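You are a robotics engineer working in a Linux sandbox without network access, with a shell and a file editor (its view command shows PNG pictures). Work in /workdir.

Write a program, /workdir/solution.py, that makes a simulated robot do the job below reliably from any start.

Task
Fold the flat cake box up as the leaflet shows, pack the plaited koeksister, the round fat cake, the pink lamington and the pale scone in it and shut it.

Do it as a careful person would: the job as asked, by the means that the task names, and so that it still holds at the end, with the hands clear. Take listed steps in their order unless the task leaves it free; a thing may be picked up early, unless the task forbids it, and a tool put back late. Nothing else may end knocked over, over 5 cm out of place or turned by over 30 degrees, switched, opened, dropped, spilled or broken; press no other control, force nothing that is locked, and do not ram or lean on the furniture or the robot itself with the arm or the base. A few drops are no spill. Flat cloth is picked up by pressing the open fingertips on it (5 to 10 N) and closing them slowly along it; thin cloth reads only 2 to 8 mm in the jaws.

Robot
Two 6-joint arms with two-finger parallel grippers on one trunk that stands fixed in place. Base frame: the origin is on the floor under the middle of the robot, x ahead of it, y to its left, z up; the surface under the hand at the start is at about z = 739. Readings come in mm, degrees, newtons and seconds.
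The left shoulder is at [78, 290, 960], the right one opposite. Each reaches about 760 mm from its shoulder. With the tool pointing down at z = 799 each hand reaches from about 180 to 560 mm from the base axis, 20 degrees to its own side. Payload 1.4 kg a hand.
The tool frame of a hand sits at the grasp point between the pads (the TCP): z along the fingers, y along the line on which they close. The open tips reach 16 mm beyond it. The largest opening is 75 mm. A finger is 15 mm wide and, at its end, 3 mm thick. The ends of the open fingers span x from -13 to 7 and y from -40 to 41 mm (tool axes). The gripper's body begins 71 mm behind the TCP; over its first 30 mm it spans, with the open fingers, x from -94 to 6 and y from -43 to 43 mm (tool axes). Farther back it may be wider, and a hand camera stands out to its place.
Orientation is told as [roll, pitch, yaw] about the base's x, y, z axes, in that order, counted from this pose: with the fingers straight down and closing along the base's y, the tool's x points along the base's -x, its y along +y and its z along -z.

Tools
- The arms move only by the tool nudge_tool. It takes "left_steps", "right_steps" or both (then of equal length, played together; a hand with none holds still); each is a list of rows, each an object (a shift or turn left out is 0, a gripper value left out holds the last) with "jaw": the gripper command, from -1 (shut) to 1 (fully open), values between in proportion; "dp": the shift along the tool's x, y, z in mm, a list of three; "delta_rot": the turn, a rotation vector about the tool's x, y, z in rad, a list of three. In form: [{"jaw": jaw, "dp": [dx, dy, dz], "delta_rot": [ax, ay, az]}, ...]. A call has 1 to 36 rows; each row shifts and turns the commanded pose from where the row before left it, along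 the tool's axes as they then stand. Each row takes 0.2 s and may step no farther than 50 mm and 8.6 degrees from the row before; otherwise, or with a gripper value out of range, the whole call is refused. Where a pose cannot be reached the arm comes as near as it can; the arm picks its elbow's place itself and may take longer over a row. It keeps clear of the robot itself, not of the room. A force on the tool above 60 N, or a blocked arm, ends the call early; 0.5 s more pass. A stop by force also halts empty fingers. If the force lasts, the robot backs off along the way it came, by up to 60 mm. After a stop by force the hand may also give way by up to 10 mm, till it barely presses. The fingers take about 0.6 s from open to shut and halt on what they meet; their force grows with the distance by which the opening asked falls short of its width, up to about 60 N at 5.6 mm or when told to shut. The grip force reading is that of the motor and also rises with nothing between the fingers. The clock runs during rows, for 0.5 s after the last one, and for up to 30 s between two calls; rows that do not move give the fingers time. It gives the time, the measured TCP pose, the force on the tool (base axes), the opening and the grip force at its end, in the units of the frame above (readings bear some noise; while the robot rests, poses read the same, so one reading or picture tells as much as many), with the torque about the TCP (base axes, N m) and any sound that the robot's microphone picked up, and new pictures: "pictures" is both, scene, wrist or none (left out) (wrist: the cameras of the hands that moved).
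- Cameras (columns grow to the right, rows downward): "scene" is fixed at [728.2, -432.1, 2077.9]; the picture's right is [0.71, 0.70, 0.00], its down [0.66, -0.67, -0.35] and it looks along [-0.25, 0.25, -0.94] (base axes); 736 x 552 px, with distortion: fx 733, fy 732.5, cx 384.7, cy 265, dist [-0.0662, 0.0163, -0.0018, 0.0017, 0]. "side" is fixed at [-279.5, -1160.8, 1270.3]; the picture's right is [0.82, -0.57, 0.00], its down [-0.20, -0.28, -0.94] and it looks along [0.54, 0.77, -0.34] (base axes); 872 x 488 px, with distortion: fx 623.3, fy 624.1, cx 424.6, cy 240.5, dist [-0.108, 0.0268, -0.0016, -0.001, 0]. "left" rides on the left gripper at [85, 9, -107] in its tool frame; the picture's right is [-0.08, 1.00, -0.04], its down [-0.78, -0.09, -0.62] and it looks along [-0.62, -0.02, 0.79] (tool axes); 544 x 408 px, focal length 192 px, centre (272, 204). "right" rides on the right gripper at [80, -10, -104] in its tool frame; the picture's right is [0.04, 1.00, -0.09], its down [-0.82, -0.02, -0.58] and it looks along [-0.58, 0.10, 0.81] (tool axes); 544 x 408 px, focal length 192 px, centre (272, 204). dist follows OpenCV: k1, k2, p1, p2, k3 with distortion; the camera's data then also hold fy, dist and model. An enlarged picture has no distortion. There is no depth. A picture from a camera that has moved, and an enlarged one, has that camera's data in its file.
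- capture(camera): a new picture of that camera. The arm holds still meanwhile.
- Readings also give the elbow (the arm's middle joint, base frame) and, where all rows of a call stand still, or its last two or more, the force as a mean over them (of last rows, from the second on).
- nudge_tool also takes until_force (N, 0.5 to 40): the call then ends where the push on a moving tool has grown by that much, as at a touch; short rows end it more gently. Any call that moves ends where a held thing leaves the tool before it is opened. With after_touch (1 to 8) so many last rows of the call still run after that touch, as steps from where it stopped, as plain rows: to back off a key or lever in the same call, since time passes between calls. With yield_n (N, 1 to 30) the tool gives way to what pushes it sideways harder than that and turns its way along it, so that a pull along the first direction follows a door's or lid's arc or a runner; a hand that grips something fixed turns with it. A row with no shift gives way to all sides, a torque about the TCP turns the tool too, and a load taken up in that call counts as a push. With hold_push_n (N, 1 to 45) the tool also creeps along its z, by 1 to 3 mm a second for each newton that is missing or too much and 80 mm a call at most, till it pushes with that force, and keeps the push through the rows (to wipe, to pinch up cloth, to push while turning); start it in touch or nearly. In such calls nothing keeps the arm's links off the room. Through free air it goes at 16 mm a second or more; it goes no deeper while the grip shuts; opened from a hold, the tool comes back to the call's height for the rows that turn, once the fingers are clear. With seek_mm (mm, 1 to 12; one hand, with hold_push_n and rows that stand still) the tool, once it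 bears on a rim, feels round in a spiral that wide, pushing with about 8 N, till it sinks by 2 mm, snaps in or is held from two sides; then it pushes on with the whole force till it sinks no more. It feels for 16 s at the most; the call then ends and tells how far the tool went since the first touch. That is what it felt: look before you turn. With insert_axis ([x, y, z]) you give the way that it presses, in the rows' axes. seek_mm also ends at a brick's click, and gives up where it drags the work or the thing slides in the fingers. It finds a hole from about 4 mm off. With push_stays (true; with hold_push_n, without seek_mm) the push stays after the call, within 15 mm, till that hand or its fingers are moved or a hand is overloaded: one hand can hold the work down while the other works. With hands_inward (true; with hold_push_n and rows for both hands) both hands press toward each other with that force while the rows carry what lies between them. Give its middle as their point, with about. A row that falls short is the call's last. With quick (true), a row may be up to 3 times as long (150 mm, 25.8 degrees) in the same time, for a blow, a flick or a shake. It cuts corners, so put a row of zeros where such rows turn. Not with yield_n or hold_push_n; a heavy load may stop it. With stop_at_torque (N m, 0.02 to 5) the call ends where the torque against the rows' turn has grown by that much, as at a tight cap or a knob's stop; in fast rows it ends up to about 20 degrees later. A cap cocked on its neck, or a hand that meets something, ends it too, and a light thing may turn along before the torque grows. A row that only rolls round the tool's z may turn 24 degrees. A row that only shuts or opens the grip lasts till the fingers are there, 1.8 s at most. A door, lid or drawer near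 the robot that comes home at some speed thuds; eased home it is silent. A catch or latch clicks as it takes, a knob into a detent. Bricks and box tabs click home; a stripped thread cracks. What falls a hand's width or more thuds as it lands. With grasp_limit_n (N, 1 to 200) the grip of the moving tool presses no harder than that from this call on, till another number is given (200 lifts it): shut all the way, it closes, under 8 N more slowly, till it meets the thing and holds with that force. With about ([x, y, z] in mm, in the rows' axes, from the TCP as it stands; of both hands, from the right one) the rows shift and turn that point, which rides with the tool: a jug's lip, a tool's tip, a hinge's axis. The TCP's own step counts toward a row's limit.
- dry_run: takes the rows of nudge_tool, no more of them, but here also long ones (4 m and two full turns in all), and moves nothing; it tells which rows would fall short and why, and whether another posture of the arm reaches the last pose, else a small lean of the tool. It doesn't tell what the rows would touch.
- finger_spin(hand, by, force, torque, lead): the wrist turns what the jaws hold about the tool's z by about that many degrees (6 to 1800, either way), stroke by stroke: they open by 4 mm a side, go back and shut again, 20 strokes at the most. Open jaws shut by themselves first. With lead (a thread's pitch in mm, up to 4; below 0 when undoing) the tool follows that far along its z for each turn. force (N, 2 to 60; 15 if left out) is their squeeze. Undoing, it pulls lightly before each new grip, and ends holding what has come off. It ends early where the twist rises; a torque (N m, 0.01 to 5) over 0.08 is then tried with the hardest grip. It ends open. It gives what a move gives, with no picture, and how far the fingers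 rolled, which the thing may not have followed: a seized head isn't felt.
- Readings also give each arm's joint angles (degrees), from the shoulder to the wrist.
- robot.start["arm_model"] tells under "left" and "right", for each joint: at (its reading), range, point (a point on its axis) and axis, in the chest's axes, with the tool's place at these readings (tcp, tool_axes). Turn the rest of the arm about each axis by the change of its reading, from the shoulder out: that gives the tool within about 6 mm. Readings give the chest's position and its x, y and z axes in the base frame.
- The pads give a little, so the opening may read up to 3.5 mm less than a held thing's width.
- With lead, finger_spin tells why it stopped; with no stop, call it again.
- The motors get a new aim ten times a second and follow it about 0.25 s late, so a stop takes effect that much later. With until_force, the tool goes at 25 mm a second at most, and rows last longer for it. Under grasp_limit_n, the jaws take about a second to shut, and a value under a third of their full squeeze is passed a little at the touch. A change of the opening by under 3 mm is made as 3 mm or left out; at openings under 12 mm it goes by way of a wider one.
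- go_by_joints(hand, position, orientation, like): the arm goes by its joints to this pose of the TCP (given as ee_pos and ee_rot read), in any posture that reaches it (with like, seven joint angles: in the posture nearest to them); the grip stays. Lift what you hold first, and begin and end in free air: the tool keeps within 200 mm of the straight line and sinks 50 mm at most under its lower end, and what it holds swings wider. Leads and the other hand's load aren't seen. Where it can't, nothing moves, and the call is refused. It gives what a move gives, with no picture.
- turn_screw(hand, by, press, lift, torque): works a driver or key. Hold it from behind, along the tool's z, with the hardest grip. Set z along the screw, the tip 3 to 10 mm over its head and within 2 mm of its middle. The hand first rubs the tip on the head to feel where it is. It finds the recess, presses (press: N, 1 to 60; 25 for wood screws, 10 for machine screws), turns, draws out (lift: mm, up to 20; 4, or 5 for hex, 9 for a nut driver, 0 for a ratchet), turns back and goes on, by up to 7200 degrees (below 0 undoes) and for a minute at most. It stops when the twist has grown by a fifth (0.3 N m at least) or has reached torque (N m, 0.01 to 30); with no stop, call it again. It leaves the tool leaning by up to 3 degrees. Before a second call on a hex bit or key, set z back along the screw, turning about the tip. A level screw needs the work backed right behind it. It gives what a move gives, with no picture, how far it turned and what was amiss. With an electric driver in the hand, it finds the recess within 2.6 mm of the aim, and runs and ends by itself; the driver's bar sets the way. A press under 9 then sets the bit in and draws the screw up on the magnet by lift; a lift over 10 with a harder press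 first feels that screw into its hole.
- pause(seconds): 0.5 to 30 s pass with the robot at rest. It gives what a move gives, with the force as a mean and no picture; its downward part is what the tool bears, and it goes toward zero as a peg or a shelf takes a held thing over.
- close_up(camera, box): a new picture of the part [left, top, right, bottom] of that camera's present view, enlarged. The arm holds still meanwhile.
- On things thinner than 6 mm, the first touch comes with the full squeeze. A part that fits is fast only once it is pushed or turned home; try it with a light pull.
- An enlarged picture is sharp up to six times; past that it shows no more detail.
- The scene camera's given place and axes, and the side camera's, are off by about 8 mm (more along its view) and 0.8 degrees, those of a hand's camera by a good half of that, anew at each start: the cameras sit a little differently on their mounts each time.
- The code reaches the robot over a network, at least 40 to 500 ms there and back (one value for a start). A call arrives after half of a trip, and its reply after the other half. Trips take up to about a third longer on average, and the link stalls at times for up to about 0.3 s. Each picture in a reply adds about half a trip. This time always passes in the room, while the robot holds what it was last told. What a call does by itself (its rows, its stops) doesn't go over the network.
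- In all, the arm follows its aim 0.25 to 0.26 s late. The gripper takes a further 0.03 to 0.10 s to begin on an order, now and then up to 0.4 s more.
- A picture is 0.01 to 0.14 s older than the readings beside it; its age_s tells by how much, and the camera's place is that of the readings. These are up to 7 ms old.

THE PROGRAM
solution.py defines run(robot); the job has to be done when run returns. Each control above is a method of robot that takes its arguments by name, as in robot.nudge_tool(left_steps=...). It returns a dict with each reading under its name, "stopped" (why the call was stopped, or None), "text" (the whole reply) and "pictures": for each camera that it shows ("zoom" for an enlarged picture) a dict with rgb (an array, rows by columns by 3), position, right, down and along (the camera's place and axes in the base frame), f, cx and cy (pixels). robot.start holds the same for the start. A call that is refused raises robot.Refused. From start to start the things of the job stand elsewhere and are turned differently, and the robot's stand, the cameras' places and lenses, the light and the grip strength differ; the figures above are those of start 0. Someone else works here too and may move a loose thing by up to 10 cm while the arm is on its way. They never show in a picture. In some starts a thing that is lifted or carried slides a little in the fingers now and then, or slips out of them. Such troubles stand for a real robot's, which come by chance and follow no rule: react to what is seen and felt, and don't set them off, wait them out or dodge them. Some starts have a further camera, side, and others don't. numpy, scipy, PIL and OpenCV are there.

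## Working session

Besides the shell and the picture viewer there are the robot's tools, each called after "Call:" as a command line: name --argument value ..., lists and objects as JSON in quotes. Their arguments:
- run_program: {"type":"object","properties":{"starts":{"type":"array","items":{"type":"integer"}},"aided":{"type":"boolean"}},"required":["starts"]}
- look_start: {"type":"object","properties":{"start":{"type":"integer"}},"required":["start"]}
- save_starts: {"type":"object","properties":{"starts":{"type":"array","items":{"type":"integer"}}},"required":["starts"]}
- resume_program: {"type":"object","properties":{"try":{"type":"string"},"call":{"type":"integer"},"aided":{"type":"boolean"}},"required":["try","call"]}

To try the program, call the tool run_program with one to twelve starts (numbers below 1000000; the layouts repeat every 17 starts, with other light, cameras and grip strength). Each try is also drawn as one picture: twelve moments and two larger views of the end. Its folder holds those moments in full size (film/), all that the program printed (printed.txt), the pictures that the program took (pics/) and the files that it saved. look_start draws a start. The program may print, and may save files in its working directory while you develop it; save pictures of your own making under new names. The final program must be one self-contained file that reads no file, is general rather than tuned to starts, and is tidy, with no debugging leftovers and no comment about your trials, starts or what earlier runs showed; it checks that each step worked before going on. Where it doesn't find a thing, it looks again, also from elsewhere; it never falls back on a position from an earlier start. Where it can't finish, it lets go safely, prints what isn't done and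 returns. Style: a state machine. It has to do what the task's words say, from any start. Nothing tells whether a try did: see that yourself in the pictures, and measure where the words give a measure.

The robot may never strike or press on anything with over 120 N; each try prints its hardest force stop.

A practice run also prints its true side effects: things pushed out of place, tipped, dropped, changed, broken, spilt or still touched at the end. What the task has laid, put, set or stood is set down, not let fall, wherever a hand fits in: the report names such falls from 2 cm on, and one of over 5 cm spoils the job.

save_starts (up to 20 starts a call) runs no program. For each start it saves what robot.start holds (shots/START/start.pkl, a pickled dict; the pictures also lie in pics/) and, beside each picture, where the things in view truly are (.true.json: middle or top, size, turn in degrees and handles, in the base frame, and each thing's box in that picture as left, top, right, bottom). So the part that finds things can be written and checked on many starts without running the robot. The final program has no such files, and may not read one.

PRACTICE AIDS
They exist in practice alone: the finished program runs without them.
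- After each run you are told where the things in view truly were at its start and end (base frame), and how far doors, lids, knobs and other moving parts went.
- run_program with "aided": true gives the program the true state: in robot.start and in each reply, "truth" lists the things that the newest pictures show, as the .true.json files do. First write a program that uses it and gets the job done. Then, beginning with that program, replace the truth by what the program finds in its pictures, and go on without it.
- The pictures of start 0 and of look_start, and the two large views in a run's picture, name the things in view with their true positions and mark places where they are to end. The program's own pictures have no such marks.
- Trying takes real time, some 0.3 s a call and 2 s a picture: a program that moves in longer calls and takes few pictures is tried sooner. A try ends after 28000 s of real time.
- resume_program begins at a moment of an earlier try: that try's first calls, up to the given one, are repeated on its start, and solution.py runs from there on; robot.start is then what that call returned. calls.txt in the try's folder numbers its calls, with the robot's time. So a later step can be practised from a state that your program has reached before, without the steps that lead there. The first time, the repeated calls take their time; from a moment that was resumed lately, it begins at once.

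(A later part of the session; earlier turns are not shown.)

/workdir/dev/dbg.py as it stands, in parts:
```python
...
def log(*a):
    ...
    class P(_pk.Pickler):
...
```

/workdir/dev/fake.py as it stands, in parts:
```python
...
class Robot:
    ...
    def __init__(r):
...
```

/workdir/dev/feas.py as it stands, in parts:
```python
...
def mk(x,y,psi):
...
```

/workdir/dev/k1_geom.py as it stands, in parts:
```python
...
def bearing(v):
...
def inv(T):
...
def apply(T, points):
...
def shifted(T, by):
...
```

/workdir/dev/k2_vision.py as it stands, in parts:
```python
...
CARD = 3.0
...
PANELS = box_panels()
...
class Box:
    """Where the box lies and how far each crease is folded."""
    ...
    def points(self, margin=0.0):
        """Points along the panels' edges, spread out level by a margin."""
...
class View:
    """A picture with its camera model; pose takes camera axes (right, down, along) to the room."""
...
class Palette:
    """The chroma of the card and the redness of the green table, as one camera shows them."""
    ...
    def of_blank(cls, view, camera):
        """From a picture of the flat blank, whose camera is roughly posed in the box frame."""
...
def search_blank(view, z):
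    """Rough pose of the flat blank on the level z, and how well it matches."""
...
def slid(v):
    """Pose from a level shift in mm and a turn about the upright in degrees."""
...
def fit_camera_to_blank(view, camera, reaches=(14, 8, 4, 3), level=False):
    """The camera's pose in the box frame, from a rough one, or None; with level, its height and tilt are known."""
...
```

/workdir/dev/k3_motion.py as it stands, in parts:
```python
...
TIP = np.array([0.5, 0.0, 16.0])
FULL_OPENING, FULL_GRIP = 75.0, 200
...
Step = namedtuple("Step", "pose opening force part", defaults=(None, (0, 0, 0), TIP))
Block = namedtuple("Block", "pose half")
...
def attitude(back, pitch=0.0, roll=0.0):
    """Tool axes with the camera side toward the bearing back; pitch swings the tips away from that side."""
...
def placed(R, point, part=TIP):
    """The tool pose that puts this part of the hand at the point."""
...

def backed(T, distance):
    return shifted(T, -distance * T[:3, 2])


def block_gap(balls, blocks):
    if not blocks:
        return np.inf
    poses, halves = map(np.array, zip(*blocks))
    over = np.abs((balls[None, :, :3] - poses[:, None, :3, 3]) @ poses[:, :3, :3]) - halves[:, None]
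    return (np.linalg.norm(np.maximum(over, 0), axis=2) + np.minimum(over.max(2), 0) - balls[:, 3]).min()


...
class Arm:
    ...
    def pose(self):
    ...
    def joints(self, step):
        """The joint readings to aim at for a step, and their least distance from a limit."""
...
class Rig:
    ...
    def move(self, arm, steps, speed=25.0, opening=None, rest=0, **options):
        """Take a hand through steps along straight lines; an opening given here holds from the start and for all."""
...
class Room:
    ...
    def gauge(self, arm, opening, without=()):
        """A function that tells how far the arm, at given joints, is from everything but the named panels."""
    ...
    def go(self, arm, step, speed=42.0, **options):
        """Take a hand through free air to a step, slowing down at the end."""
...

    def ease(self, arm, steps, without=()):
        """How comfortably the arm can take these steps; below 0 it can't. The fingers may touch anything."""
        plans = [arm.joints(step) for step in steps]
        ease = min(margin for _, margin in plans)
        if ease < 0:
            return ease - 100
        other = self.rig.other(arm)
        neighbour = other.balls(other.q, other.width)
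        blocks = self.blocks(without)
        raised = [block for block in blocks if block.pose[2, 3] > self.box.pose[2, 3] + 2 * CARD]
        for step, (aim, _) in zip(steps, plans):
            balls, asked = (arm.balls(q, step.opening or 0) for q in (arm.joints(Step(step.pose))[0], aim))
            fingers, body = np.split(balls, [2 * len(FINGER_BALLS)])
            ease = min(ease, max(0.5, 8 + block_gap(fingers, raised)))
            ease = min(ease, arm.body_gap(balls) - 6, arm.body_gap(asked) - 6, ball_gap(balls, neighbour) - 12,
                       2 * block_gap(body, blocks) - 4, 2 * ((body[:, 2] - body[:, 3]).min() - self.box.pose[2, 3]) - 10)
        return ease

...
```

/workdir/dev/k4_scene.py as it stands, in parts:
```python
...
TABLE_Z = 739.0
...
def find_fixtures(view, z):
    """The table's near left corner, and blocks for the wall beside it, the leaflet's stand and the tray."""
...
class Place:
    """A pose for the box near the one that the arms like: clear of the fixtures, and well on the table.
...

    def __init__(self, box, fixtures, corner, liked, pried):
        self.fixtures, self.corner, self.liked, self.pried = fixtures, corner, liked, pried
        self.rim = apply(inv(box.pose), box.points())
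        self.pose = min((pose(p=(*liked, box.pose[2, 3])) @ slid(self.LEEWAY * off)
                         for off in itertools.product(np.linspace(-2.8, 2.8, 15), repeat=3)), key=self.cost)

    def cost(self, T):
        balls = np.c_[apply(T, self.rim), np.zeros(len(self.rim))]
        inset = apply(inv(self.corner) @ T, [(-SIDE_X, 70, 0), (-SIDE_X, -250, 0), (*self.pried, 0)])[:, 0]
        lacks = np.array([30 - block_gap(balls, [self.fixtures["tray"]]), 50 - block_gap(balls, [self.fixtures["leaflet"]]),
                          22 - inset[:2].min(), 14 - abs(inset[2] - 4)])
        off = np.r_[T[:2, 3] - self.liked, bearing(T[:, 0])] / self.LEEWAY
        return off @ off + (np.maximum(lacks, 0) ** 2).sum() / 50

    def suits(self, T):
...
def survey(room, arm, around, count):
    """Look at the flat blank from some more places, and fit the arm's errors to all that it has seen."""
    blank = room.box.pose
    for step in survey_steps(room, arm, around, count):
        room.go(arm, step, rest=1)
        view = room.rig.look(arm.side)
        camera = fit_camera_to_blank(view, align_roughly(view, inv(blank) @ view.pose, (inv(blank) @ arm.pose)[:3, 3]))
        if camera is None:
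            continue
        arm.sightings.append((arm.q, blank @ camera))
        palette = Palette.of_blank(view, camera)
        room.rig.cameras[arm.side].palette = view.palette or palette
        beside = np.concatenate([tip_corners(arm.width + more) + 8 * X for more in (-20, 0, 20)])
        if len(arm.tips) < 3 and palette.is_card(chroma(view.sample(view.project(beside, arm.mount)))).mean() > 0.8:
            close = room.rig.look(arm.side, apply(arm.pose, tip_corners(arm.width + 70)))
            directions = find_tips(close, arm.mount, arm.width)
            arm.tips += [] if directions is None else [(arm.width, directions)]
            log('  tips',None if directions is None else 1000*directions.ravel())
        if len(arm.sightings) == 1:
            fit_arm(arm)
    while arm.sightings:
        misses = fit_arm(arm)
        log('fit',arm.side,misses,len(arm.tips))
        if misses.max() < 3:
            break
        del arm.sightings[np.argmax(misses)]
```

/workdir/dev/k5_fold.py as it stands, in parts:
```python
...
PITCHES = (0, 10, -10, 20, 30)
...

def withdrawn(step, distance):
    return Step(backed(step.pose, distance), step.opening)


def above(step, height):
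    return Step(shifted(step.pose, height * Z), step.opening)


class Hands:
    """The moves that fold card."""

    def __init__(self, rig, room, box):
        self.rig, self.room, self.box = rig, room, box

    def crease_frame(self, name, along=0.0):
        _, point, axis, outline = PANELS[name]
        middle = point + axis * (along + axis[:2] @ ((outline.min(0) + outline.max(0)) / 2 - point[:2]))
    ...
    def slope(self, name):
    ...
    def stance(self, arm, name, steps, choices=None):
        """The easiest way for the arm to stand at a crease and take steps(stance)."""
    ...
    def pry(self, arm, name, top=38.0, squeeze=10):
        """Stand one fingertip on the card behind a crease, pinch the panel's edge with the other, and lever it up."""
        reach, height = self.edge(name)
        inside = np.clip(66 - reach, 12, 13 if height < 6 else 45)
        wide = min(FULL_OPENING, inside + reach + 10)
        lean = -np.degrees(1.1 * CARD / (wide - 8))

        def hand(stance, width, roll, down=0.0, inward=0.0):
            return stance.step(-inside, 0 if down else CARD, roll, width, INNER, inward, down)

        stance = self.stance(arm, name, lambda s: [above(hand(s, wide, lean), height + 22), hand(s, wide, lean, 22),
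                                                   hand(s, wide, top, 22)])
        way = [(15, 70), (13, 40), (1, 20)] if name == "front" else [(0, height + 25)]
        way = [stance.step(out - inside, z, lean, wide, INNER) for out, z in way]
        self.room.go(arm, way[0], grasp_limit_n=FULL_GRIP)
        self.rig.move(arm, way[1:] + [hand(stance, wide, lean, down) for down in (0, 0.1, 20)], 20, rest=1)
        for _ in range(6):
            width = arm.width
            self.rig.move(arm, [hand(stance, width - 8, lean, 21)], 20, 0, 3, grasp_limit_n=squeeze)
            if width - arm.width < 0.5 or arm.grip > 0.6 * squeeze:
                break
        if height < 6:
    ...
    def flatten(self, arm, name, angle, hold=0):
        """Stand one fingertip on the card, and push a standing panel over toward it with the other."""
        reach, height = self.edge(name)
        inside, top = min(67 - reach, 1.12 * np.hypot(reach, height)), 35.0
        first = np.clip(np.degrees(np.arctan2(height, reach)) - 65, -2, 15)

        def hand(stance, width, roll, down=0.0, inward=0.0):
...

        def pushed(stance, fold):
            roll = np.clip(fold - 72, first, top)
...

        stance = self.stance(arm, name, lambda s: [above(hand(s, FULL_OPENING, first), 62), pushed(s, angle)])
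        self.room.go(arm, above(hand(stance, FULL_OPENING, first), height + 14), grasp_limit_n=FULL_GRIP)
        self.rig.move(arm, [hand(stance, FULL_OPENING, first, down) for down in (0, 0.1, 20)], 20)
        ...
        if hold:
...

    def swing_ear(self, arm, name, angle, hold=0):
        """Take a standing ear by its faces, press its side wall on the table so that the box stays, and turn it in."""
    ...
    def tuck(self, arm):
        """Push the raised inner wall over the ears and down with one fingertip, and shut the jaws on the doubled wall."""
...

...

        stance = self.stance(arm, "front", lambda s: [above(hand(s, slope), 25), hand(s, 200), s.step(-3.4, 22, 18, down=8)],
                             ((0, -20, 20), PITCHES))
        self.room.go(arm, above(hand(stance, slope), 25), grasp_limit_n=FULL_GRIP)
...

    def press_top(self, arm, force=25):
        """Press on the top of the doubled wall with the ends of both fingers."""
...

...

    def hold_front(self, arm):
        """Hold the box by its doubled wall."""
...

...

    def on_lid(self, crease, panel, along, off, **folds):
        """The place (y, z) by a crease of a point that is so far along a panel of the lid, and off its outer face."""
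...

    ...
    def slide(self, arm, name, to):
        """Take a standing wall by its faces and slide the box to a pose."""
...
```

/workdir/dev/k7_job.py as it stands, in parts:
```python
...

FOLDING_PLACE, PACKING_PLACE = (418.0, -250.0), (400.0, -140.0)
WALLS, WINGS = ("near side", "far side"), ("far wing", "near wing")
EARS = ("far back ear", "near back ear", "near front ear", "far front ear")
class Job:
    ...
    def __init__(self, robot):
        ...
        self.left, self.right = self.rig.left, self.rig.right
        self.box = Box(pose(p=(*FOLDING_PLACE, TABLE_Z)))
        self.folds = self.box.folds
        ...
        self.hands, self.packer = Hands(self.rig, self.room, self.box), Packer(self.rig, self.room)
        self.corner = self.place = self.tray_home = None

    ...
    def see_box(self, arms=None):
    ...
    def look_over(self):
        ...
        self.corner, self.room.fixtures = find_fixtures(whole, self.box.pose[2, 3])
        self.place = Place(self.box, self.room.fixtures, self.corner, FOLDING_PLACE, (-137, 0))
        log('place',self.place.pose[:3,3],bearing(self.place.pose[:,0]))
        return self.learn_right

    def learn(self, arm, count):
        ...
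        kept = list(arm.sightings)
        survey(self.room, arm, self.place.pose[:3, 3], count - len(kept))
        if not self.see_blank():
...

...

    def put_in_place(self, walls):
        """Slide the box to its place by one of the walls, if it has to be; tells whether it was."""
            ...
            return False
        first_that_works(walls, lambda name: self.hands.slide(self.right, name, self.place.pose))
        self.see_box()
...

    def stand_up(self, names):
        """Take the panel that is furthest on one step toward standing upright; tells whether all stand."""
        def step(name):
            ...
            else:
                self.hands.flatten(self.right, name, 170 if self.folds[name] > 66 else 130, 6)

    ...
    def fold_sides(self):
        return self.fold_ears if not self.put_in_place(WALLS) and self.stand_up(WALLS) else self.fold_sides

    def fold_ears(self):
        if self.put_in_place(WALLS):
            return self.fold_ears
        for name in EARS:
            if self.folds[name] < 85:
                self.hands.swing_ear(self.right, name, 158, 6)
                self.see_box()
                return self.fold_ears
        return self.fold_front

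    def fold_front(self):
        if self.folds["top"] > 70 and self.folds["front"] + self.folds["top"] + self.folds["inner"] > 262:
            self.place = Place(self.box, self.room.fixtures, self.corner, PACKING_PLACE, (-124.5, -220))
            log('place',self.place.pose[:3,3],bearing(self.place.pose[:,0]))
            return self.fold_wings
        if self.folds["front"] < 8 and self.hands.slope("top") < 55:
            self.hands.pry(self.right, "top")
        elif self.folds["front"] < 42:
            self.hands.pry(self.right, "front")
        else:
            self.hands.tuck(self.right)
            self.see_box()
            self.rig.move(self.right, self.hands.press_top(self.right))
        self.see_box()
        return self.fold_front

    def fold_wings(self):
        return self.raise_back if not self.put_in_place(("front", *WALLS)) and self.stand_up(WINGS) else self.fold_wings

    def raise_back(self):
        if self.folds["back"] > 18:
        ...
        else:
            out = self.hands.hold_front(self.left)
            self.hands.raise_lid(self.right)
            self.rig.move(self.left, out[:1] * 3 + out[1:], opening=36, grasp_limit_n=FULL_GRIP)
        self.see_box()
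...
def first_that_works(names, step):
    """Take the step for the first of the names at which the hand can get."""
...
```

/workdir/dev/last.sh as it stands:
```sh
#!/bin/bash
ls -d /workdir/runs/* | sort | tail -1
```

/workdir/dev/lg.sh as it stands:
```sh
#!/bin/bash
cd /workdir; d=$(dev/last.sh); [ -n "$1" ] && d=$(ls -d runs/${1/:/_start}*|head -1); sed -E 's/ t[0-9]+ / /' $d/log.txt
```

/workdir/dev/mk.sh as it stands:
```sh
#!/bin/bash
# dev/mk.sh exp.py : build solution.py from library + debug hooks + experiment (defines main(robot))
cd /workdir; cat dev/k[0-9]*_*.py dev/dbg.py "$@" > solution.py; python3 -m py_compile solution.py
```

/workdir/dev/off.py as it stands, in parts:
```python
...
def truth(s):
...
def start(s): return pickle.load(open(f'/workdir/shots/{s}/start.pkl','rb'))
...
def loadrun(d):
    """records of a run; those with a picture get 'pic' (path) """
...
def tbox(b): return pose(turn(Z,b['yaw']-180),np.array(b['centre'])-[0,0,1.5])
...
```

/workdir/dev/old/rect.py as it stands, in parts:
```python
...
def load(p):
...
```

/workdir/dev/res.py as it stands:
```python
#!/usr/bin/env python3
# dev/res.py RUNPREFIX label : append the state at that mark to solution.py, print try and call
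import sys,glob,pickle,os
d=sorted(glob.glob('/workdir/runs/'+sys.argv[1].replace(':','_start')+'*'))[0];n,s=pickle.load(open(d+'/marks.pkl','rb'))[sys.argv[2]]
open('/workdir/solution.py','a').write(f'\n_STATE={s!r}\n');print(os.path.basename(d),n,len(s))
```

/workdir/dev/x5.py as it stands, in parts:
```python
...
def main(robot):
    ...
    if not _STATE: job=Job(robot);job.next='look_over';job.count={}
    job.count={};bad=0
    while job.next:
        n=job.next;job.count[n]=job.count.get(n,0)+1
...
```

View /workdir/pics/m.png

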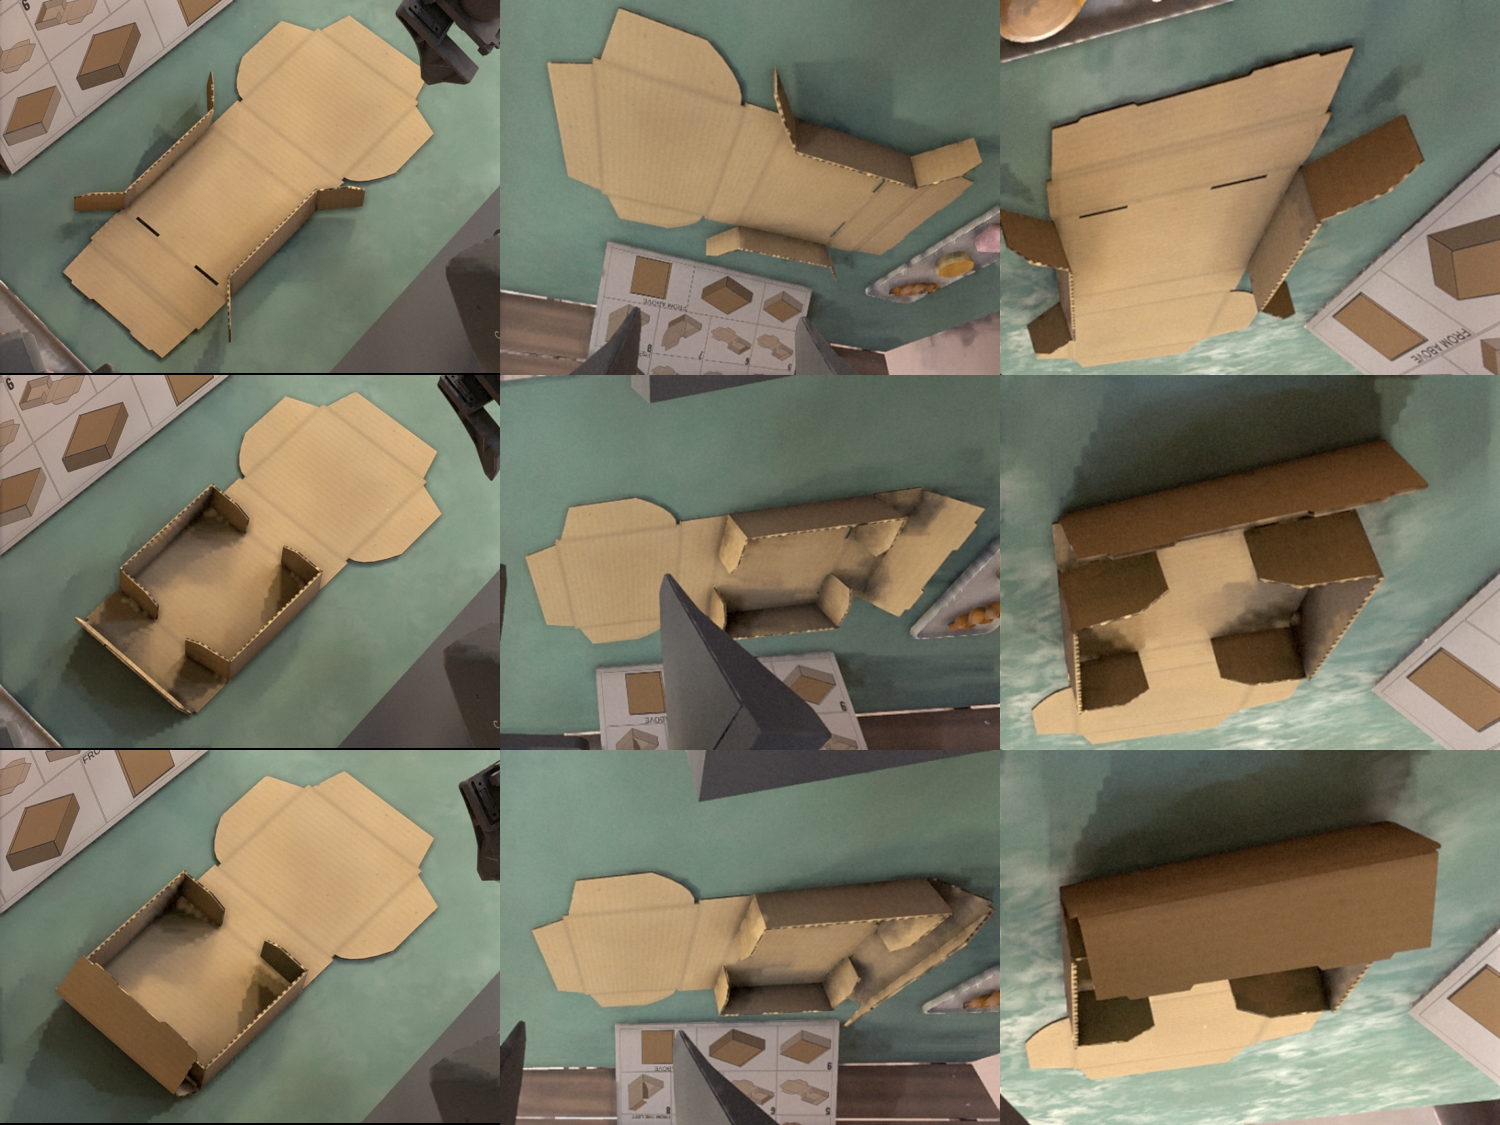

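```bash
cd /workdir; cat > dev/ed.py <<'E'
def ed(f,*pairs):
    import glob
    p=glob.glob(f'/workdir/dev/{f}*.py')[0];s=open(p).read()
    for a,b in zip(pairs[::2],pairs[1::2]):
        if isinstance(a,tuple): i=s.index(a[0]);a=s[i:s.index(a[1],i+1) if a[1] else len(s)]
        assert s.count(a)==1,(s.count(a),a)
        s=s.replace(a,b)
    open(p,'w').write(s)
E
python3 - <<'E'
exec(open('/workdir/dev/ed.py').read())
ed('k4',('    def __init__(self, box, fixtures, corner, liked, pried):','    def cost(self, T):'),
'''    def __init__(self, box, fixtures, corner, liked, pried):
        self.fixtures, self.corner, self.liked, self.pried = fixtures, corner, liked, pried
        self.rim = apply(inv(box.pose), box.points())
        self.pose = min((shifted(slid(liked + self.LEEWAY * off), box.pose[2, 3] * Z)
                         for off in itertools.product(np.linspace(-2.8, 2.8, 15), repeat=3)), key=self.cost)

''',
"off = np.r_[T[:2, 3] - self.liked, bearing(T[:, 0])] / self.LEEWAY","off = (np.r_[T[:2, 3], bearing(T[:, 0])] - self.liked) / self.LEEWAY",
"        room.go(arm, step, rest=1)\n","        if arm.joints(step)[1] < 1:\n            continue\n        room.go(arm, step, rest=1)\n")
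ed('k3','    def ease(self, arm, steps, without=()):','''    def let_go(self, arm):
        """Stop pushing, open the jaws a little, and draw the hand back from whatever it is at."""
        if self.gauge(arm, arm.width)(arm.q) < 12:
            here = Step(arm.pose)
            way = [here] * 4 + [withdrawn(here, 35), above(withdrawn(here, 35), 35)]
            self.rig.move(arm, [step for step in way if arm.joints(step)[1] > -5], 15, min(FULL_OPENING, arm.width + 25),
                          grasp_limit_n=FULL_GRIP)

    def ease(self, arm, steps, without=()):''',
('def backed(T, distance):','def block_gap'),'''def withdrawn(step, distance):
    return Step(shifted(step.pose, -distance * step.pose[:3, 2]), step.opening)


def above(step, height):
    return Step(shifted(step.pose, height * Z), step.opening)


''')
ed('k5',('def withdrawn(step','class Hands'),'',
'''        stance = self.stance(arm, name, lambda s: [above(hand(s, wide, lean), height + 22), hand(s, wide, lean, 22),
                                                   hand(s, wide, top, 22)])
''','''        stance = self.stance(arm, name, lambda s: [above(hand(s, wide, lean), height + 22), hand(s, wide, lean, 22),
                                                   hand(s, reach, top - 6, 22)])
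        top = min(top, top + arm.joints(hand(stance, reach, top, 22))[1] / 1.5)
''',
'''        stance = self.stance(arm, name, lambda s: [above(hand(s, FULL_OPENING, first), 62), pushed(s, angle)])
''','''        stance = self.stance(arm, name, lambda s: [above(hand(s, FULL_OPENING, first), 62), hand(s, 20, top - 7, 24)])
        top = min(top, top + arm.joints(pushed(stance, angle))[1] / 1.5)
''',
'''                             ((0, -20, 20), PITCHES))''','''                             ((-30, -40), (32, 38, 26)))''',
('    def hold_front(self, arm):','    def on_lid'),'''    def hold(self, arm, name, choices):
        """Hold the box by an upright wall; gives the steps that let it go again."""
        def steps(stance):
            step = stance.step(-3.4 * (name == "front"), 37, 0, 36, down=6)
            return [above(step, 48), above(step, 0), step]

        way = steps(self.stance(arm, name, steps, choices))
        self.room.go(arm, way[0], grasp_limit_n=FULL_GRIP)
        self.rig.move(arm, way[1:2], 15)
        self.rig.move(arm, [], opening=0, rest=4, grasp_limit_n=40)
        self.rig.move(arm, way[2:], opening=0)
        return way[1:2] * 3 + way[:1]

''')
ed('k7','FOLDING_PLACE, PACKING_PLACE = (418.0, -250.0), (400.0, -140.0)','FOLDING_PLACE, TUCKING_PLACE, PACKING_PLACE = (412.0, -240.0, 0.0), (415.0, -210.0, 22.0), (400.0, -140.0, 0.0)',
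'Box(pose(p=(*FOLDING_PLACE, TABLE_Z)))','Box(shifted(slid(FOLDING_PLACE), TABLE_Z * Z))',
('        self.place = Place(self.box, self.room.fixtures, self.corner, FOLDING_PLACE','        return self.learn_right'),'',
'survey(self.room, arm, self.place.pose[:3, 3], count - len(kept))','survey(self.room, arm, np.r_[FOLDING_PLACE[:2], self.box.pose[2, 3]], count - len(kept))',
('    def put_in_place(self, walls):','        first_that_works(walls'),'''    def put_in_place(self, walls, liked, pried=(0, 0)):
        """Slide the box by one of the walls to a place near the liked one, if it isn't there; tells whether it was slid."""
        walls = [name for name in walls if self.folds[name] > 53]
        if liked not in self.places:
            self.places[liked] = Place(self.box, self.room.fixtures, self.corner,
                                       np.r_[apply(self.right.foot, (*liked[:2], TABLE_Z))[:2], liked[2]], pried)
        place = self.places[liked]
        if not walls or place.suits(self.box.pose):
            return False
        log('place',place.pose[:3,3],bearing(place.pose[:,0]))
''','self.hands.slide(self.right, name, self.place.pose)','self.hands.slide(self.right, name, place.pose)',
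'self.corner = self.place = self.tray_home = None','self.corner = self.tray_home = None\n        self.places = {}',
'170 if self.folds[name] > 66 else 130, 6','170, 6',
'        return self.fold_ears if not self.put_in_place(WALLS) and self.stand_up(WALLS) else self.fold_sides','        done = not self.put_in_place(WALLS, FOLDING_PLACE, (-137, 0)) and self.stand_up(WALLS)\n        return self.fold_ears if done else self.fold_sides',
('    def fold_ears(self):','    def raise_back'),'''    def fold_ears(self):
        ears = [name for name in EARS if self.folds[name] < 85]
        if not ears:
            return self.fold_front
        if not self.put_in_place(WALLS, FOLDING_PLACE):
            self.hands.swing_ear(self.right, ears[0], 158, 6)
            self.see_box()
        return self.fold_ears

    def fold_front(self):
        if self.folds["top"] > 70 and self.folds["front"] + self.folds["top"] + self.folds["inner"] > 262:
            return self.fold_wings
        if self.folds["front"] < 8 and self.hands.slope("top") < 70:
            self.hands.pry(self.right, "top")
        elif self.folds["front"] < 42:
            self.hands.pry(self.right, "front")
        elif self.put_in_place(WALLS, TUCKING_PLACE):
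            return self.fold_front
        else:
            out = self.hands.hold(self.left, "far side", ((5, 20), (46, 38, 54)))
            self.hands.tuck(self.right)
            self.rig.move(self.left, out, opening=36, grasp_limit_n=FULL_GRIP)
        self.see_box()
        return self.fold_front

    def fold_wings(self):
        done = not self.put_in_place(("front", *WALLS), PACKING_PLACE, (-124.5, -220)) and self.stand_up(WINGS)
        return self.raise_back if done else self.fold_wings

''',
'self.hands.hold_front(self.left)','self.hands.hold(self.left, "front", ((0, -25), (20, 30, 40)))',
'self.rig.move(self.left, out[:1] * 3 + out[1:], opening=36','self.rig.move(self.left, out, opening=36')
ed('x5',"bad+=1\n","bad+=1;job.room.let_go(job.right);job.room.let_go(job.left)\n","    job.count={};bad=0\n","    job.count={};bad=0;job.__dict__.setdefault('places',{})\n")
E
grep -n "backed(" dev/k*.py; dev/mk.sh dev/x5.py; python3 dev/res.py 048:9 fold_front7; timeout 500 python3 dev/fake.py 9 | tail; grep -v '^#' /tmp/fake/log.txt | head -20
```

```text
048_start9 329 13628
gave up fold_front
place [ 398.4 -188.1  739.6] 12.0
stance near side 12.5 [-86.5 -30.    0. ] [ 9.4 -0.  -3.4]
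== fold_front1 338 cpu 1.4
place [ 398.4 -188.1  739.6] 12.0
stance near side 12.5 [-86.5 -30.    0. ] [ 9.4 -0.  -3.4]
== fold_front2 347 cpu 1.9
place [ 398.4 -188.1  739.6] 12.0
stance near side 12.5 [-86.5 -30.    0. ] [ 9.4 -0.  -3.4]
== fold_front3 356 cpu 2.4
place [ 398.4 -188.1  739.6] 12.0
stance near side 12.5 [-86.5 -30.    0. ] [ 9.4 -0.  -3.4]
== fold_front4 365 cpu 2.9
place [ 398.4 -188.1  739.6] 12.0
stance near side 12.5 [-86.5 -30.    0. ] [ 9.4 -0.  -3.4]
== fold_front5 374 cpu 3.3
place [ 398.4 -188.1  739.6] 12.0
stance near side 12.5 [-86.5 -30.    0. ] [ 9.4 -0.  -3.4]
== fold_front6 383 cpu 3.8
place [ 398.4 -188.1  739.6] 12.0
stance near side 12.5 [-86.5 -30.    0. ] [ 9.4 -0.  -3.4]
```

```bash
cd /workdir; cat > dev/places.py <<'E'
__name__='x'
exec(open('/workdir/dev/feas.py').read())
def scene(s):
    f=f'/tmp/scene{s}.pkl'
    if not os.path.exists(f):
        B=tbox(truth(s)['flat cake box']);v=View(start(s)['pictures']['scene'])
        c=fit_camera_to_blank(v,inv(search_blank(v,B[2,3])[0])@v.pose,(8,4,3),level=True)
        c=inv(search_blank(v,B[2,3])[0])@v.pose if c is None else c
        v.palette=Palette.of_blank(v,c);v.pose=B@c;corner,fx=find_fixtures(v,B[2,3]);pickle.dump((corner,{k:tuple(b) for k,b in fx.items()},B),open(f,'wb'))
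    corner,fx,B=pickle.load(open(f,'rb'));return corner,{k:Block(*b) for k,b in fx.items()},B
for s in range(17):
    corner,fx,B=scene(s);rig,box,room,h=mk(400,-200,0);box.pose=B;L,R=rig.left,rig.right;room.fixtures=fx
    f=lambda P:np.r_[P.pose[:2,3],bearing(P.pose[:,0])].round().astype(int)
    a=Place(box,fx,corner,np.array(FOLDING_PLACE),(-137,0))
    box.folds.update({n:90 for n in PANELS if 'side' in n or 'ear' in n[4:]});box.folds.update(front=50,top=7,inner=80)
    b=Place(box,fx,corner,np.array(TUCKING_PLACE),(0,0));box.pose=b.pose;E=[]
    log=lambda *a:E.append(round(a[2])) if a[0]=='stance' else 0
    rig.move(R,[Step(placed(attitude(180),[250,-500,960]),0)])
    try: h.hold(L,"far side",((5,20),(46,38,54)));L.width=3;h.tuck(R)
    except Trouble as e: E.append(str(e))
    box.folds.update(front=90,top=90,inner=90);c=Place(box,fx,corner,np.array(PACKING_PLACE),(-124.5,-220))
    print(s,'leaf',fx['leaflet'].pose[:2,3].round(),round(bearing(fx['leaflet'].pose[:,0])),f(a),f(b),E,f(c),flush=True)
E
python3 dev/places.py
```

```text
0 leaf [ 701. -370.] -11 [ 401 -240   -6] [ 376 -138    8] [14, "the right hand can't get at the front"] [ 400 -140   -2]
1 leaf [ 783. -430.] -1 [ 412 -240    0] [ 409 -210   20] [14, 5] [ 400 -140    0]
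2 leaf [ 859. -314.] 5 [ 406 -240    0] [ 415 -210   22] [14, 5] [ 406 -140    0]
3 leaf [ 867. -274.] 5 [ 412 -240    0] [ 426 -228   20] [11, 4] [ 417 -140   -4]
4 leaf [ 787. -214.] 3 [ 406 -258    0] [ 415 -210   22] [14, 5] [ 400 -140    0]
5 leaf [ 753. -190.] -11 [ 401 -294    2] [ 415 -282   18] ["the left hand can't get at the far side"] [ 400 -194    0]
6 leaf [ 911. -218.] -1 [ 412 -240    0] [ 415 -210   22] [14, 5] [ 400 -140    0]
7 leaf [ 830. -214.] -9 [ 412 -240    0] [ 415 -210   22] [14, 5] [ 400 -140    0]
8 leaf [ 899. -286.] -1 [ 412 -240    0] [ 426 -210   22] [14, 5] [ 411 -158   -4]
9 leaf [1027.   50.] -3 [ 412 -240    0] [ 415 -210   22] [14, 5] [ 400 -140    0]
10 leaf [ 863. -278.] -15 [ 423 -240    0] [ 415 -210   22] [14, 5] [ 400 -140    0]
11 leaf [ 719. -206.] -1 [ 406 -240    0] [ 415 -318   18] ["the left hand can't get at the far side"] [ 400 -140    0]
12 leaf [ 887. -282.] -3 [ 429 -240    0] [ 443 -210   20] [11, 3] [ 428 -140    0]
13 leaf [ 835. -102.] -3 [ 412 -240    0] [ 415 -210   22] [14, 5] [ 400 -140    0]
14 leaf [ 826. -142.] -9 [ 412 -240    0] [ 415 -210   22] [14, 5] [ 400 -140    2]
15 leaf [ 835. -114.] 1 [ 412 -240    0] [ 415 -210   22] [14, 5] [ 400 -140    0]
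16 leaf [ 763. -210.] 3 [ 412 -240    0] [ 404 -210   18] [14, 4] [ 400 -140    0]
```

```bash
cd /workdir; python3 - <<'E'
exec(open('/workdir/dev/ed.py').read())
ed('k5','''((-30, -40), (32, 38, 26)))''','''((0,), (25, 32, 39, 46)))''',
('    def press_top(self','    def hold(self'),'''    def pin_back(self, arm):
        """Hold the box on the table by pressing both fingertips on its flat back wall; gives the steps that let it go again."""
        def steps(pitch):
            step = Step(self.box.pose @ placed(attitude(-90, pitch), (25, -120, CARD), TIP + 5.5 * X), FULL_OPENING, -14 * Z)
            return [withdrawn(step, 70), above(step, 0), step]

        way = max(map(steps, (20, 28, 36)), key=lambda way: self.room.ease(arm, way))
        log('pin',self.room.ease(arm, way))
        self.room.go(arm, way[0], grasp_limit_n=FULL_GRIP)
        self.rig.move(arm, way[1:], 15)
        return way[1::-1]

''')
ed('k7','(415.0, -210.0, 22.0)','(410.0, -135.0, -25.0)',
('            out = self.hands.hold(self.left, "far side"','        self.see_box()\n        return self.fold_front'),'''            out = self.hands.pin_back(self.right)
            self.hands.tuck(self.left)
            self.rig.move(self.right, out, 15)
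''')
ed('places','h.hold(L,"far side",((5,20),(46,38,54)));L.width=3;h.tuck(R)','h.pin_back(R);h.tuck(L)',"if a[0]=='stance' else 0","or E.append(round(np.degrees(np.arcsin(-a[4][2]/10)))) if a[0]=='stance' else E.append(round(a[1]))")
E
python3 dev/places.py
```

```text
0 leaf [ 701. -370.] -11 [ 401 -240   -6] [ 410 -135  -25] [28, 14, 25] [ 400 -140   -2]
1 leaf [ 783. -430.] -1 [ 412 -240    0] [ 416 -135  -21] [28, 14, 25] [ 400 -140    0]
2 leaf [ 859. -314.] 5 [ 406 -240    0] [ 427 -171  -15] [26, 12, 32] [ 406 -140    0]
3 leaf [ 867. -274.] 5 [ 412 -240    0] [ 438 -153  -11] [26, 12, 32] [ 417 -140   -4]
4 leaf [ 787. -214.] 3 [ 406 -258    0] [438 -99 -13] [28, 14, 25] [ 400 -140    0]
5 leaf [ 753. -190.] -11 [ 401 -294    2] [ 410 -225  -23] [23, 9, 39] [ 400 -194    0]
6 leaf [ 911. -218.] -1 [ 412 -240    0] [ 432 -135  -11] [28, 14, 25] [ 400 -140    0]
7 leaf [ 830. -214.] -9 [ 412 -240    0] [ 438 -117  -11] [28, 14, 25] [ 400 -140    0]
8 leaf [ 899. -286.] -1 [ 412 -240    0] [ 432 -171  -13] [24, 12, 32] [ 411 -158   -4]
9 leaf [1027.   50.] -3 [ 412 -240    0] [ 410 -135  -25] [28, 14, 25] [ 400 -140    0]
10 leaf [ 863. -278.] -15 [ 423 -240    0] [ 427 -153  -17] [28, 12, 32] [ 400 -140    0]
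11 leaf [ 719. -206.] -1 [ 406 -240    0] [ 410 -135  -25] [28, 14, 25] [ 400 -140    0]
12 leaf [ 887. -282.] -3 [ 429 -240    0] [ 449 -135  -11] [28, 12, 32] [ 428 -140    0]
13 leaf [ 835. -102.] -3 [ 412 -240    0] [ 410 -135  -25] [28, 14, 25] [ 400 -140    0]
14 leaf [ 826. -142.] -9 [ 412 -240    0] [427 -81 -19] [28, 14, 25] [ 400 -140    2]
15 leaf [ 835. -114.] 1 [ 412 -240    0] [ 427 -117  -17] [28, 14, 25] [ 400 -140    0]
16 leaf [ 763. -210.] 3 [ 412 -240    0] [ 416 -135  -23] [28, 14, 25] [ 400 -140    0]
```

```bash
cd /workdir; dev/mk.sh dev/x5.py; python3 dev/res.py 048:9 fold_front7
```

```text
048_start9 329 13628
```

Call:
resume_program --try "048_start9" --call 329 --aided true

```text
start 9: the program ran to its end; ended at 752 s after 47 calls; force stops 0; side effects: cake box front is still touched; cake box roll is still touched; cake box inner is still touched; picture: runs/049_start9/film.png
truly, at the start (base frame, mm): flat cake box middle [323.0, -163.0, 738.0], turned 175.0 degrees; plaited koeksister middle [558.0, 93.0, 752.0], turned 124.0 degrees; flat cake box inside top [323.0, -165.0, 740.0], turned 175.0 degrees; round fat cake middle [331.0, 75.0, 754.0], turned -180.0 degrees; pink lamington middle [393.0, 84.0, 755.0], turned 104.0 degrees; pale scone middle [469.0, 88.0, 754.0], turned 149.0 degrees; flat cake box left side middle [434.0, -174.0, 738.0], turned to 0.0 degrees (shut 90.0, open 0.0); flat cake box front wall middle [333.0, -56.0, 738.0], turned to -0.0 degrees (shut 90.0, open 0.0); flat cake box back wall middle [313.0, -270.0, 738.0], turned to -0.0 degrees (shut 90.0, open 0.0); flat cake box left front ear middle [444.0, -67.0, 738.0], turned to -0.0 degrees (shut 90.0, open 0.0);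 flat cake box left back ear middle [424.0, -280.0, 738.0], turned to 0.0 degrees (shut 90.0, open 0.0); flat cake box wall top middle [336.0, -28.0, 738.0], turned to -0.0 degrees (shut 90.0, open 0.0); flat cake box right side middle [211.0, -153.0, 738.0], turned to 0.0 degrees (shut 90.0, open 0.0); flat cake box inner wall middle [338.0, 1.0, 738.0], turned to -0.0 degrees (shut 90.0, open 0.0); flat cake box right front ear middle [221.0, -46.0, 738.0], turned to -0.0 degrees (shut 90.0, open 0.0); flat cake box right back ear middle [201.0, -259.0, 738.0], turned to 0.0 degrees (shut 90.0, open 0.0)
truly, at the end (base frame, mm): flat cake box middle [419.0, -126.0, 739.0], turned 155.0 degrees; plaited koeksister middle [558.0, 93.0, 752.0], turned 124.0 degrees; flat cake box inside top [418.0, -128.0, 740.0], turned 155.0 degrees; round fat cake middle [331.0, 75.0, 754.0], turned -180.0 degrees; pink lamington middle [393.0, 84.0, 755.0], turned 104.0 degrees; pale scone middle [469.0, 88.0, 754.0], turned 149.0 degrees; flat cake box wall top middle [453.0, -55.0, 793.0], turned to 37.0 degrees (shut 90.0, open 0.0); flat cake box inner wall middle [444.0, -73.0, 812.0], turned to 8.9 degrees (shut 90.0, open 0.0); flat cake box front wall middle [454.0, -53.0, 764.0], turned to 90.6 degrees (shut 90.0, open 0.0); flat cake box left back ear middle [437.0, -222.0, 763.0], turned to 89.0 degrees (shut 90.0, open 0.0); flat cake box right front ear middle [401.0, -33.0, 763.0], turned to 94.0 degrees (shut 90.0, open 0.0); flat cake box back wall middle [373.0, -223.0, 738.0], turned to 0.1 degrees (shut 90.0, open 0.0); flat cake box left front ear middle [503.0, -81.0, 763.0], turned to 93.3 degrees (shut 90.0, open 0.0); flat cake box right back ear middle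 [334.0, -173.0, 763.0], turned to 88.0 degrees (shut 90.0, open 0.0); flat cake box right side middle [342.0, -90.0, 764.0], turned to 91.9 degrees (shut 90.0, open 0.0); flat cake box lid middle [330.0, -315.0, 738.0], turned to -0.0 degrees (shut 90.0, open 0.0)
truly, parts that move: flat cake box left side turns from 90 (shut) to 0 (open) degrees: 0 at the start, 0 to 162 on the way, 91.6 at the end; flat cake box front wall turns from 90 (shut) to 0 (open) degrees: -0 at the start, -0.1 to 91.3 on the way, 90.6 at the end; flat cake box back wall turns from 90 (shut) to 0 (open) degrees: -0 at the start, -0.7 to 1.3 on the way, 0.1 at the end; flat cake box left front ear turns from 90 (shut) to 0 (open) degrees: -0 at the start, -78.9 to 151.7 on the way, 93.3 at the end; flat cake box left back ear turns from 90 (shut) to 0 (open) degrees: 0 at the start, -78.9 to 153.6 on the way, 89 at the end; flat cake box wall top turns from 90 (shut) to 0 (open) degrees: -0 at the start, -0.5 to 57.9 on the way, 37 at the end; flat cake box right side turns from 90 (shut) to 0 (open) degrees: 0 at the start, 0 to 160.4 on the way, 91.9 at the end; flat cake box inner wall turns from 90 (shut) to 0 (open) degrees: -0 at the start, -0.1 to 154.4 on the way, 8.9 at the end
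fold_front trouble: the left arm stopped: stopped in row 5 (left hand): the held thing left the tool; the commanded pose is now the measured one
rm, stops[1:] or stops, speed, rest, **options)
    ~~~~~~~~~^^^^^^^^^^^^^^^^^^^^^^^^^^^^^^^^^^^^^^^^^^^^^^^^^
  File "solution.py", line 650, in play
    raise Trouble("the %s arm stopped: %s" % (arm.side, reply["stopped"] or "out of reach"))
<run_path>.Trouble: the right arm stopped: out of reach
```

```bash
cd /workdir; dev/lg.sh 049 | cut -c1-150 | head -56
```

```text
place [ 414.7 -149.1  739.6] -25.0
stance near side 2.6 [-86.5   0.    0. ] [-9.4  0.  -3.4]
#330 r[-90 5 81] F[-6 0 0] w44 |411,-262 y-2 F50 T7 I80 nS88 fS92 nFE92 fFE89 nBE88 fBE89
#331 r[-90 6 37] F[0 0 2] w44
#332 r[-87 5 36] F[1 0 0] w2 g35 |407,-261 y-2
#333 r[-88 5 36] F[-1 -2 0] w2 g34 |411,-132 y-25 TILT1
#334 r[-87 7 85] F[1 0 -2] w44 |412,-132 y-25
#335 r[-77 -300 203] F[4 -1 3] w75
== fold_front1 338 cpu 1.8
pin 27.9
#339 r[23 -157 63] F[-1 0 1] w75
#340 r[21 -117 6] F[-1 1 16] w75
stance front 14.0 [-0.  81.5  0. ] [-9.1  0.  -4.2]
#341 l[5 117 95] F[-4 2 0] w40
#342 l[4 112 71] F[-3 1 0] w44 F51 I87
#343 l[3 99 64] F[-11 5 0] w52 F61 T8 I97
#344 l[3 86 51] F[8 -2 0] w54 F70 T10 I109 nFE95
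#345 l[5 77 45] F[3 -2 6] w48 F75 I111 nFE97
#346 l[6 77 44] F[0 -1 9] w34 g9 F77 T4 I118
#347 l[5 73 46] F[1 2 15] w30 g26 F79 T-0 I122
#348 l[7 71 44] F[3 -2 6] w21 g16 F90 T3 I129 nS92
#349 l[6 75 41] F[1 0 7] w14 g26 T22 I136 nFE90
#350 l[6 76 40] F[-2 3 6] w14 g28 T36 I131
#351 l[6 77 40] F[-3 4 6] w15 g31 T51 I125
#352 l[6 78 40] F[-3 3 8] w16 g30 T58 I122
#353 l[7 81 40] F[2 -3 4] w16 g10
#354 l[5 82 48] F[2 -1 0] w70 F86 T35 I106
#355 l[5 78 95] F[-2 1 -2] w70 F52 T29 I88
#356 r[25 -156 64] F[0 0 -2] w75
#357 r[-6 -299 206] F[-1 2 -1] w75
#358 l[-272 182 274] F[2 -1 2] w75
== fold_front2 361 cpu 2.3
pin 27.9
#362 r[23 -157 65] F[5 -1 0] w75
#363 r[21 -117 6] F[1 0 16] w75
stance front 14.0 [-0.  81.5  0. ] [-9.1  0.  -4.2]
#364 l[5 109 84] F[-4 2 0] w54
#365 l[3 102 58] F[-6 2 0] w54 F53
#366 l[2 87 48] F[-7 3 0] w57
#367 l[3 82 39] F[1 0 1] w53 F59
#368 l[3 87 37] F[10 -2 4] w50 g34 F54 T26 I96 nFE89
#369 l[3 90 36] F[-1 1 9] w49 g53 |413,-133 y-25 F49 T24 I98 fFE88
#370 l[4 89 37] F[-3 4 14] w50 g29
#371 l[4 83 38] F[-3 3 9] w50 g29 F59 T22 nFE116 fFE114
#372 l[4 79 38] F[-2 2 9] w50 g28 F66 I97 nFE124 fFE89
#373 l[4 82 35] F[-4 3 8] w49 g26 F67
#374 l[4 88 32] F[-1 2 6] w46 g27 T24 I94
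#375 l[5 84 47] F[-13 10 2] w10 g14 |419,-124 y-25 F90 T32 I16 nFE94 fFE90 STOP:stopped in row 5 (left hand): the held thing left the tool;
TROUBLE the left arm stopped: stopped in row 5 (left hand): the held thing left the tool; the commanded pose is now the measured one
#376 r[49 -97 39] F[3 1 0] w75 |419,-126 y-25 T37 I9 fFE93 !right hand out of reach, approached as far as the arm can: row 4 (row 4: the arm
Traceback (most recent call last):
  File "solution.py", line 1798, in main
    try: s=getattr(job,n)();job.next=s and s.__name__;bad=0
           ~~~~~~~~~~~~~~^^
  File "solution.py", line 1629, in fold_front
    self.hands.tuck(self.left)
```

```bash
cd /workdir; python3 - <<'E'
exec(open('/workdir/dev/off.py').read())
R=loadrun('049')
print(R[-1]['text'][:500])
for r in R[-15:]:
    a=r['arms']['right'];print(r['n'],a['q'].round(1),a['aim'].round(1),a['force'])
E
```

```text
t: 751.7
left_ee_pos: [446.7, -63.9, 800.6]
left_ee_rot: [40.2, -20.8, -41.6]
left_wrist_force: [-1.0, 1.2, 0.9]
left_moment: [-0.15, 0.07, -0.05]
left_width: 8.8
left_grasp_force: 26.1
left_joint angles: [54.7, 76.6, 0.0, 30.1, 63.9, 133.7, 17.1]
left_elbow: [219.9, 74.0, 1021.0]
right_ee_pos: [413.6, -245.5, 788.4]
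right_ee_rot: [-7.5, -42.9, 72.4]
right_wrist_force: [2.5, -0.6, -0.3]
right_moment: [-0.08, 0.13, -0.08]
right_width: 74.8
right_grasp_force: 0.1
right_joint angles: [-2.8, 22.7, 0
362 [-10.8  14.1 131.6  25.  -36.  -73.2] [-10.5  14.3 131.8  23.9 -35.7 -72.6] [ 4.1 -2.7  0.3]
363 [ -2.6  26.4 133.5   6.4 -33.  -64.3] [ -2.8  29.7 135.2   8.3 -28.9 -63.6] [ 0.9 -0.7 15.5]
364 [ -2.6  26.4 133.5   6.4 -33.  -64.3] [ -2.8  29.7 135.2   8.3 -28.9 -63.6] [-0.8  0.4 15.7]
365 [ -2.6  26.4 133.5   6.4 -33.  -64.3] [ -2.8  29.7 135.2   8.3 -28.9 -63.6] [ 0.2 -0.1 14.9]
366 [ -2.6  26.4 133.5   6.4 -33.  -64.3] [ -2.8  29.7 135.2   8.3 -28.9 -63.6] [ 0.2 -1.7 15.2]
367 [ -2.6  26.4 133.5   6.4 -33.  -64.3] [ -2.8  29.7 135.2   8.3 -28.9 -63.6] [-0.5 -1.2 16. ]
368 [ -2.6  26.4 133.5   6.4 -33.  -64.3] [ -2.8  29.7 135.2   8.3 -28.9 -63.6] [-1.3 -2.4 15. ]
369 [ -2.6  26.4 133.5   6.2 -32.8 -64.1] [ -2.8  29.7 135.2   8.3 -28.9 -63.6] [-0.6 -0.3 15.6]
370 [ -2.6  26.4 133.5   6.2 -32.8 -64.1] [ -2.8  29.7 135.2   8.3 -28.9 -63.6] [-0.2 -1.  15.2]
371 [ -2.6  26.4 133.5   6.2 -32.8 -64.1] [ -2.8  29.7 135.2   8.3 -28.9 -63.6] [-0.4  0.1 14.3]
372 [ -2.6  26.4 133.5   6.2 -32.8 -64.1] [ -2.8  29.7 135.2   8.3 -28.9 -63.6] [-0.6 -0.7 15.9]
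373 [ -2.6  26.4 133.6   6.2 -32.8 -63.9] [ -2.8  29.7 135.2   8.3 -28.9 -63.6] [-0.8 -1.3 15.4]
374 [ -2.6  26.4 133.6   6.2 -32.8 -63.9] [ -2.8  29.7 135.2   8.3 -28.9 -63.6] [-0.4 -0.9 15.1]
375 [ -2.6  26.1 133.5   5.5 -34.  -64.2] [ -2.8  29.7 135.2   8.3 -28.9 -63.6] [-1.2  0.1  1. ]
376 [ -2.8  22.7 132.    3.  -38.3 -64.4] [ -6.5  13.4 130.5  23.1 -36.  -68.7] [ 2.5 -0.6 -0.3]
```

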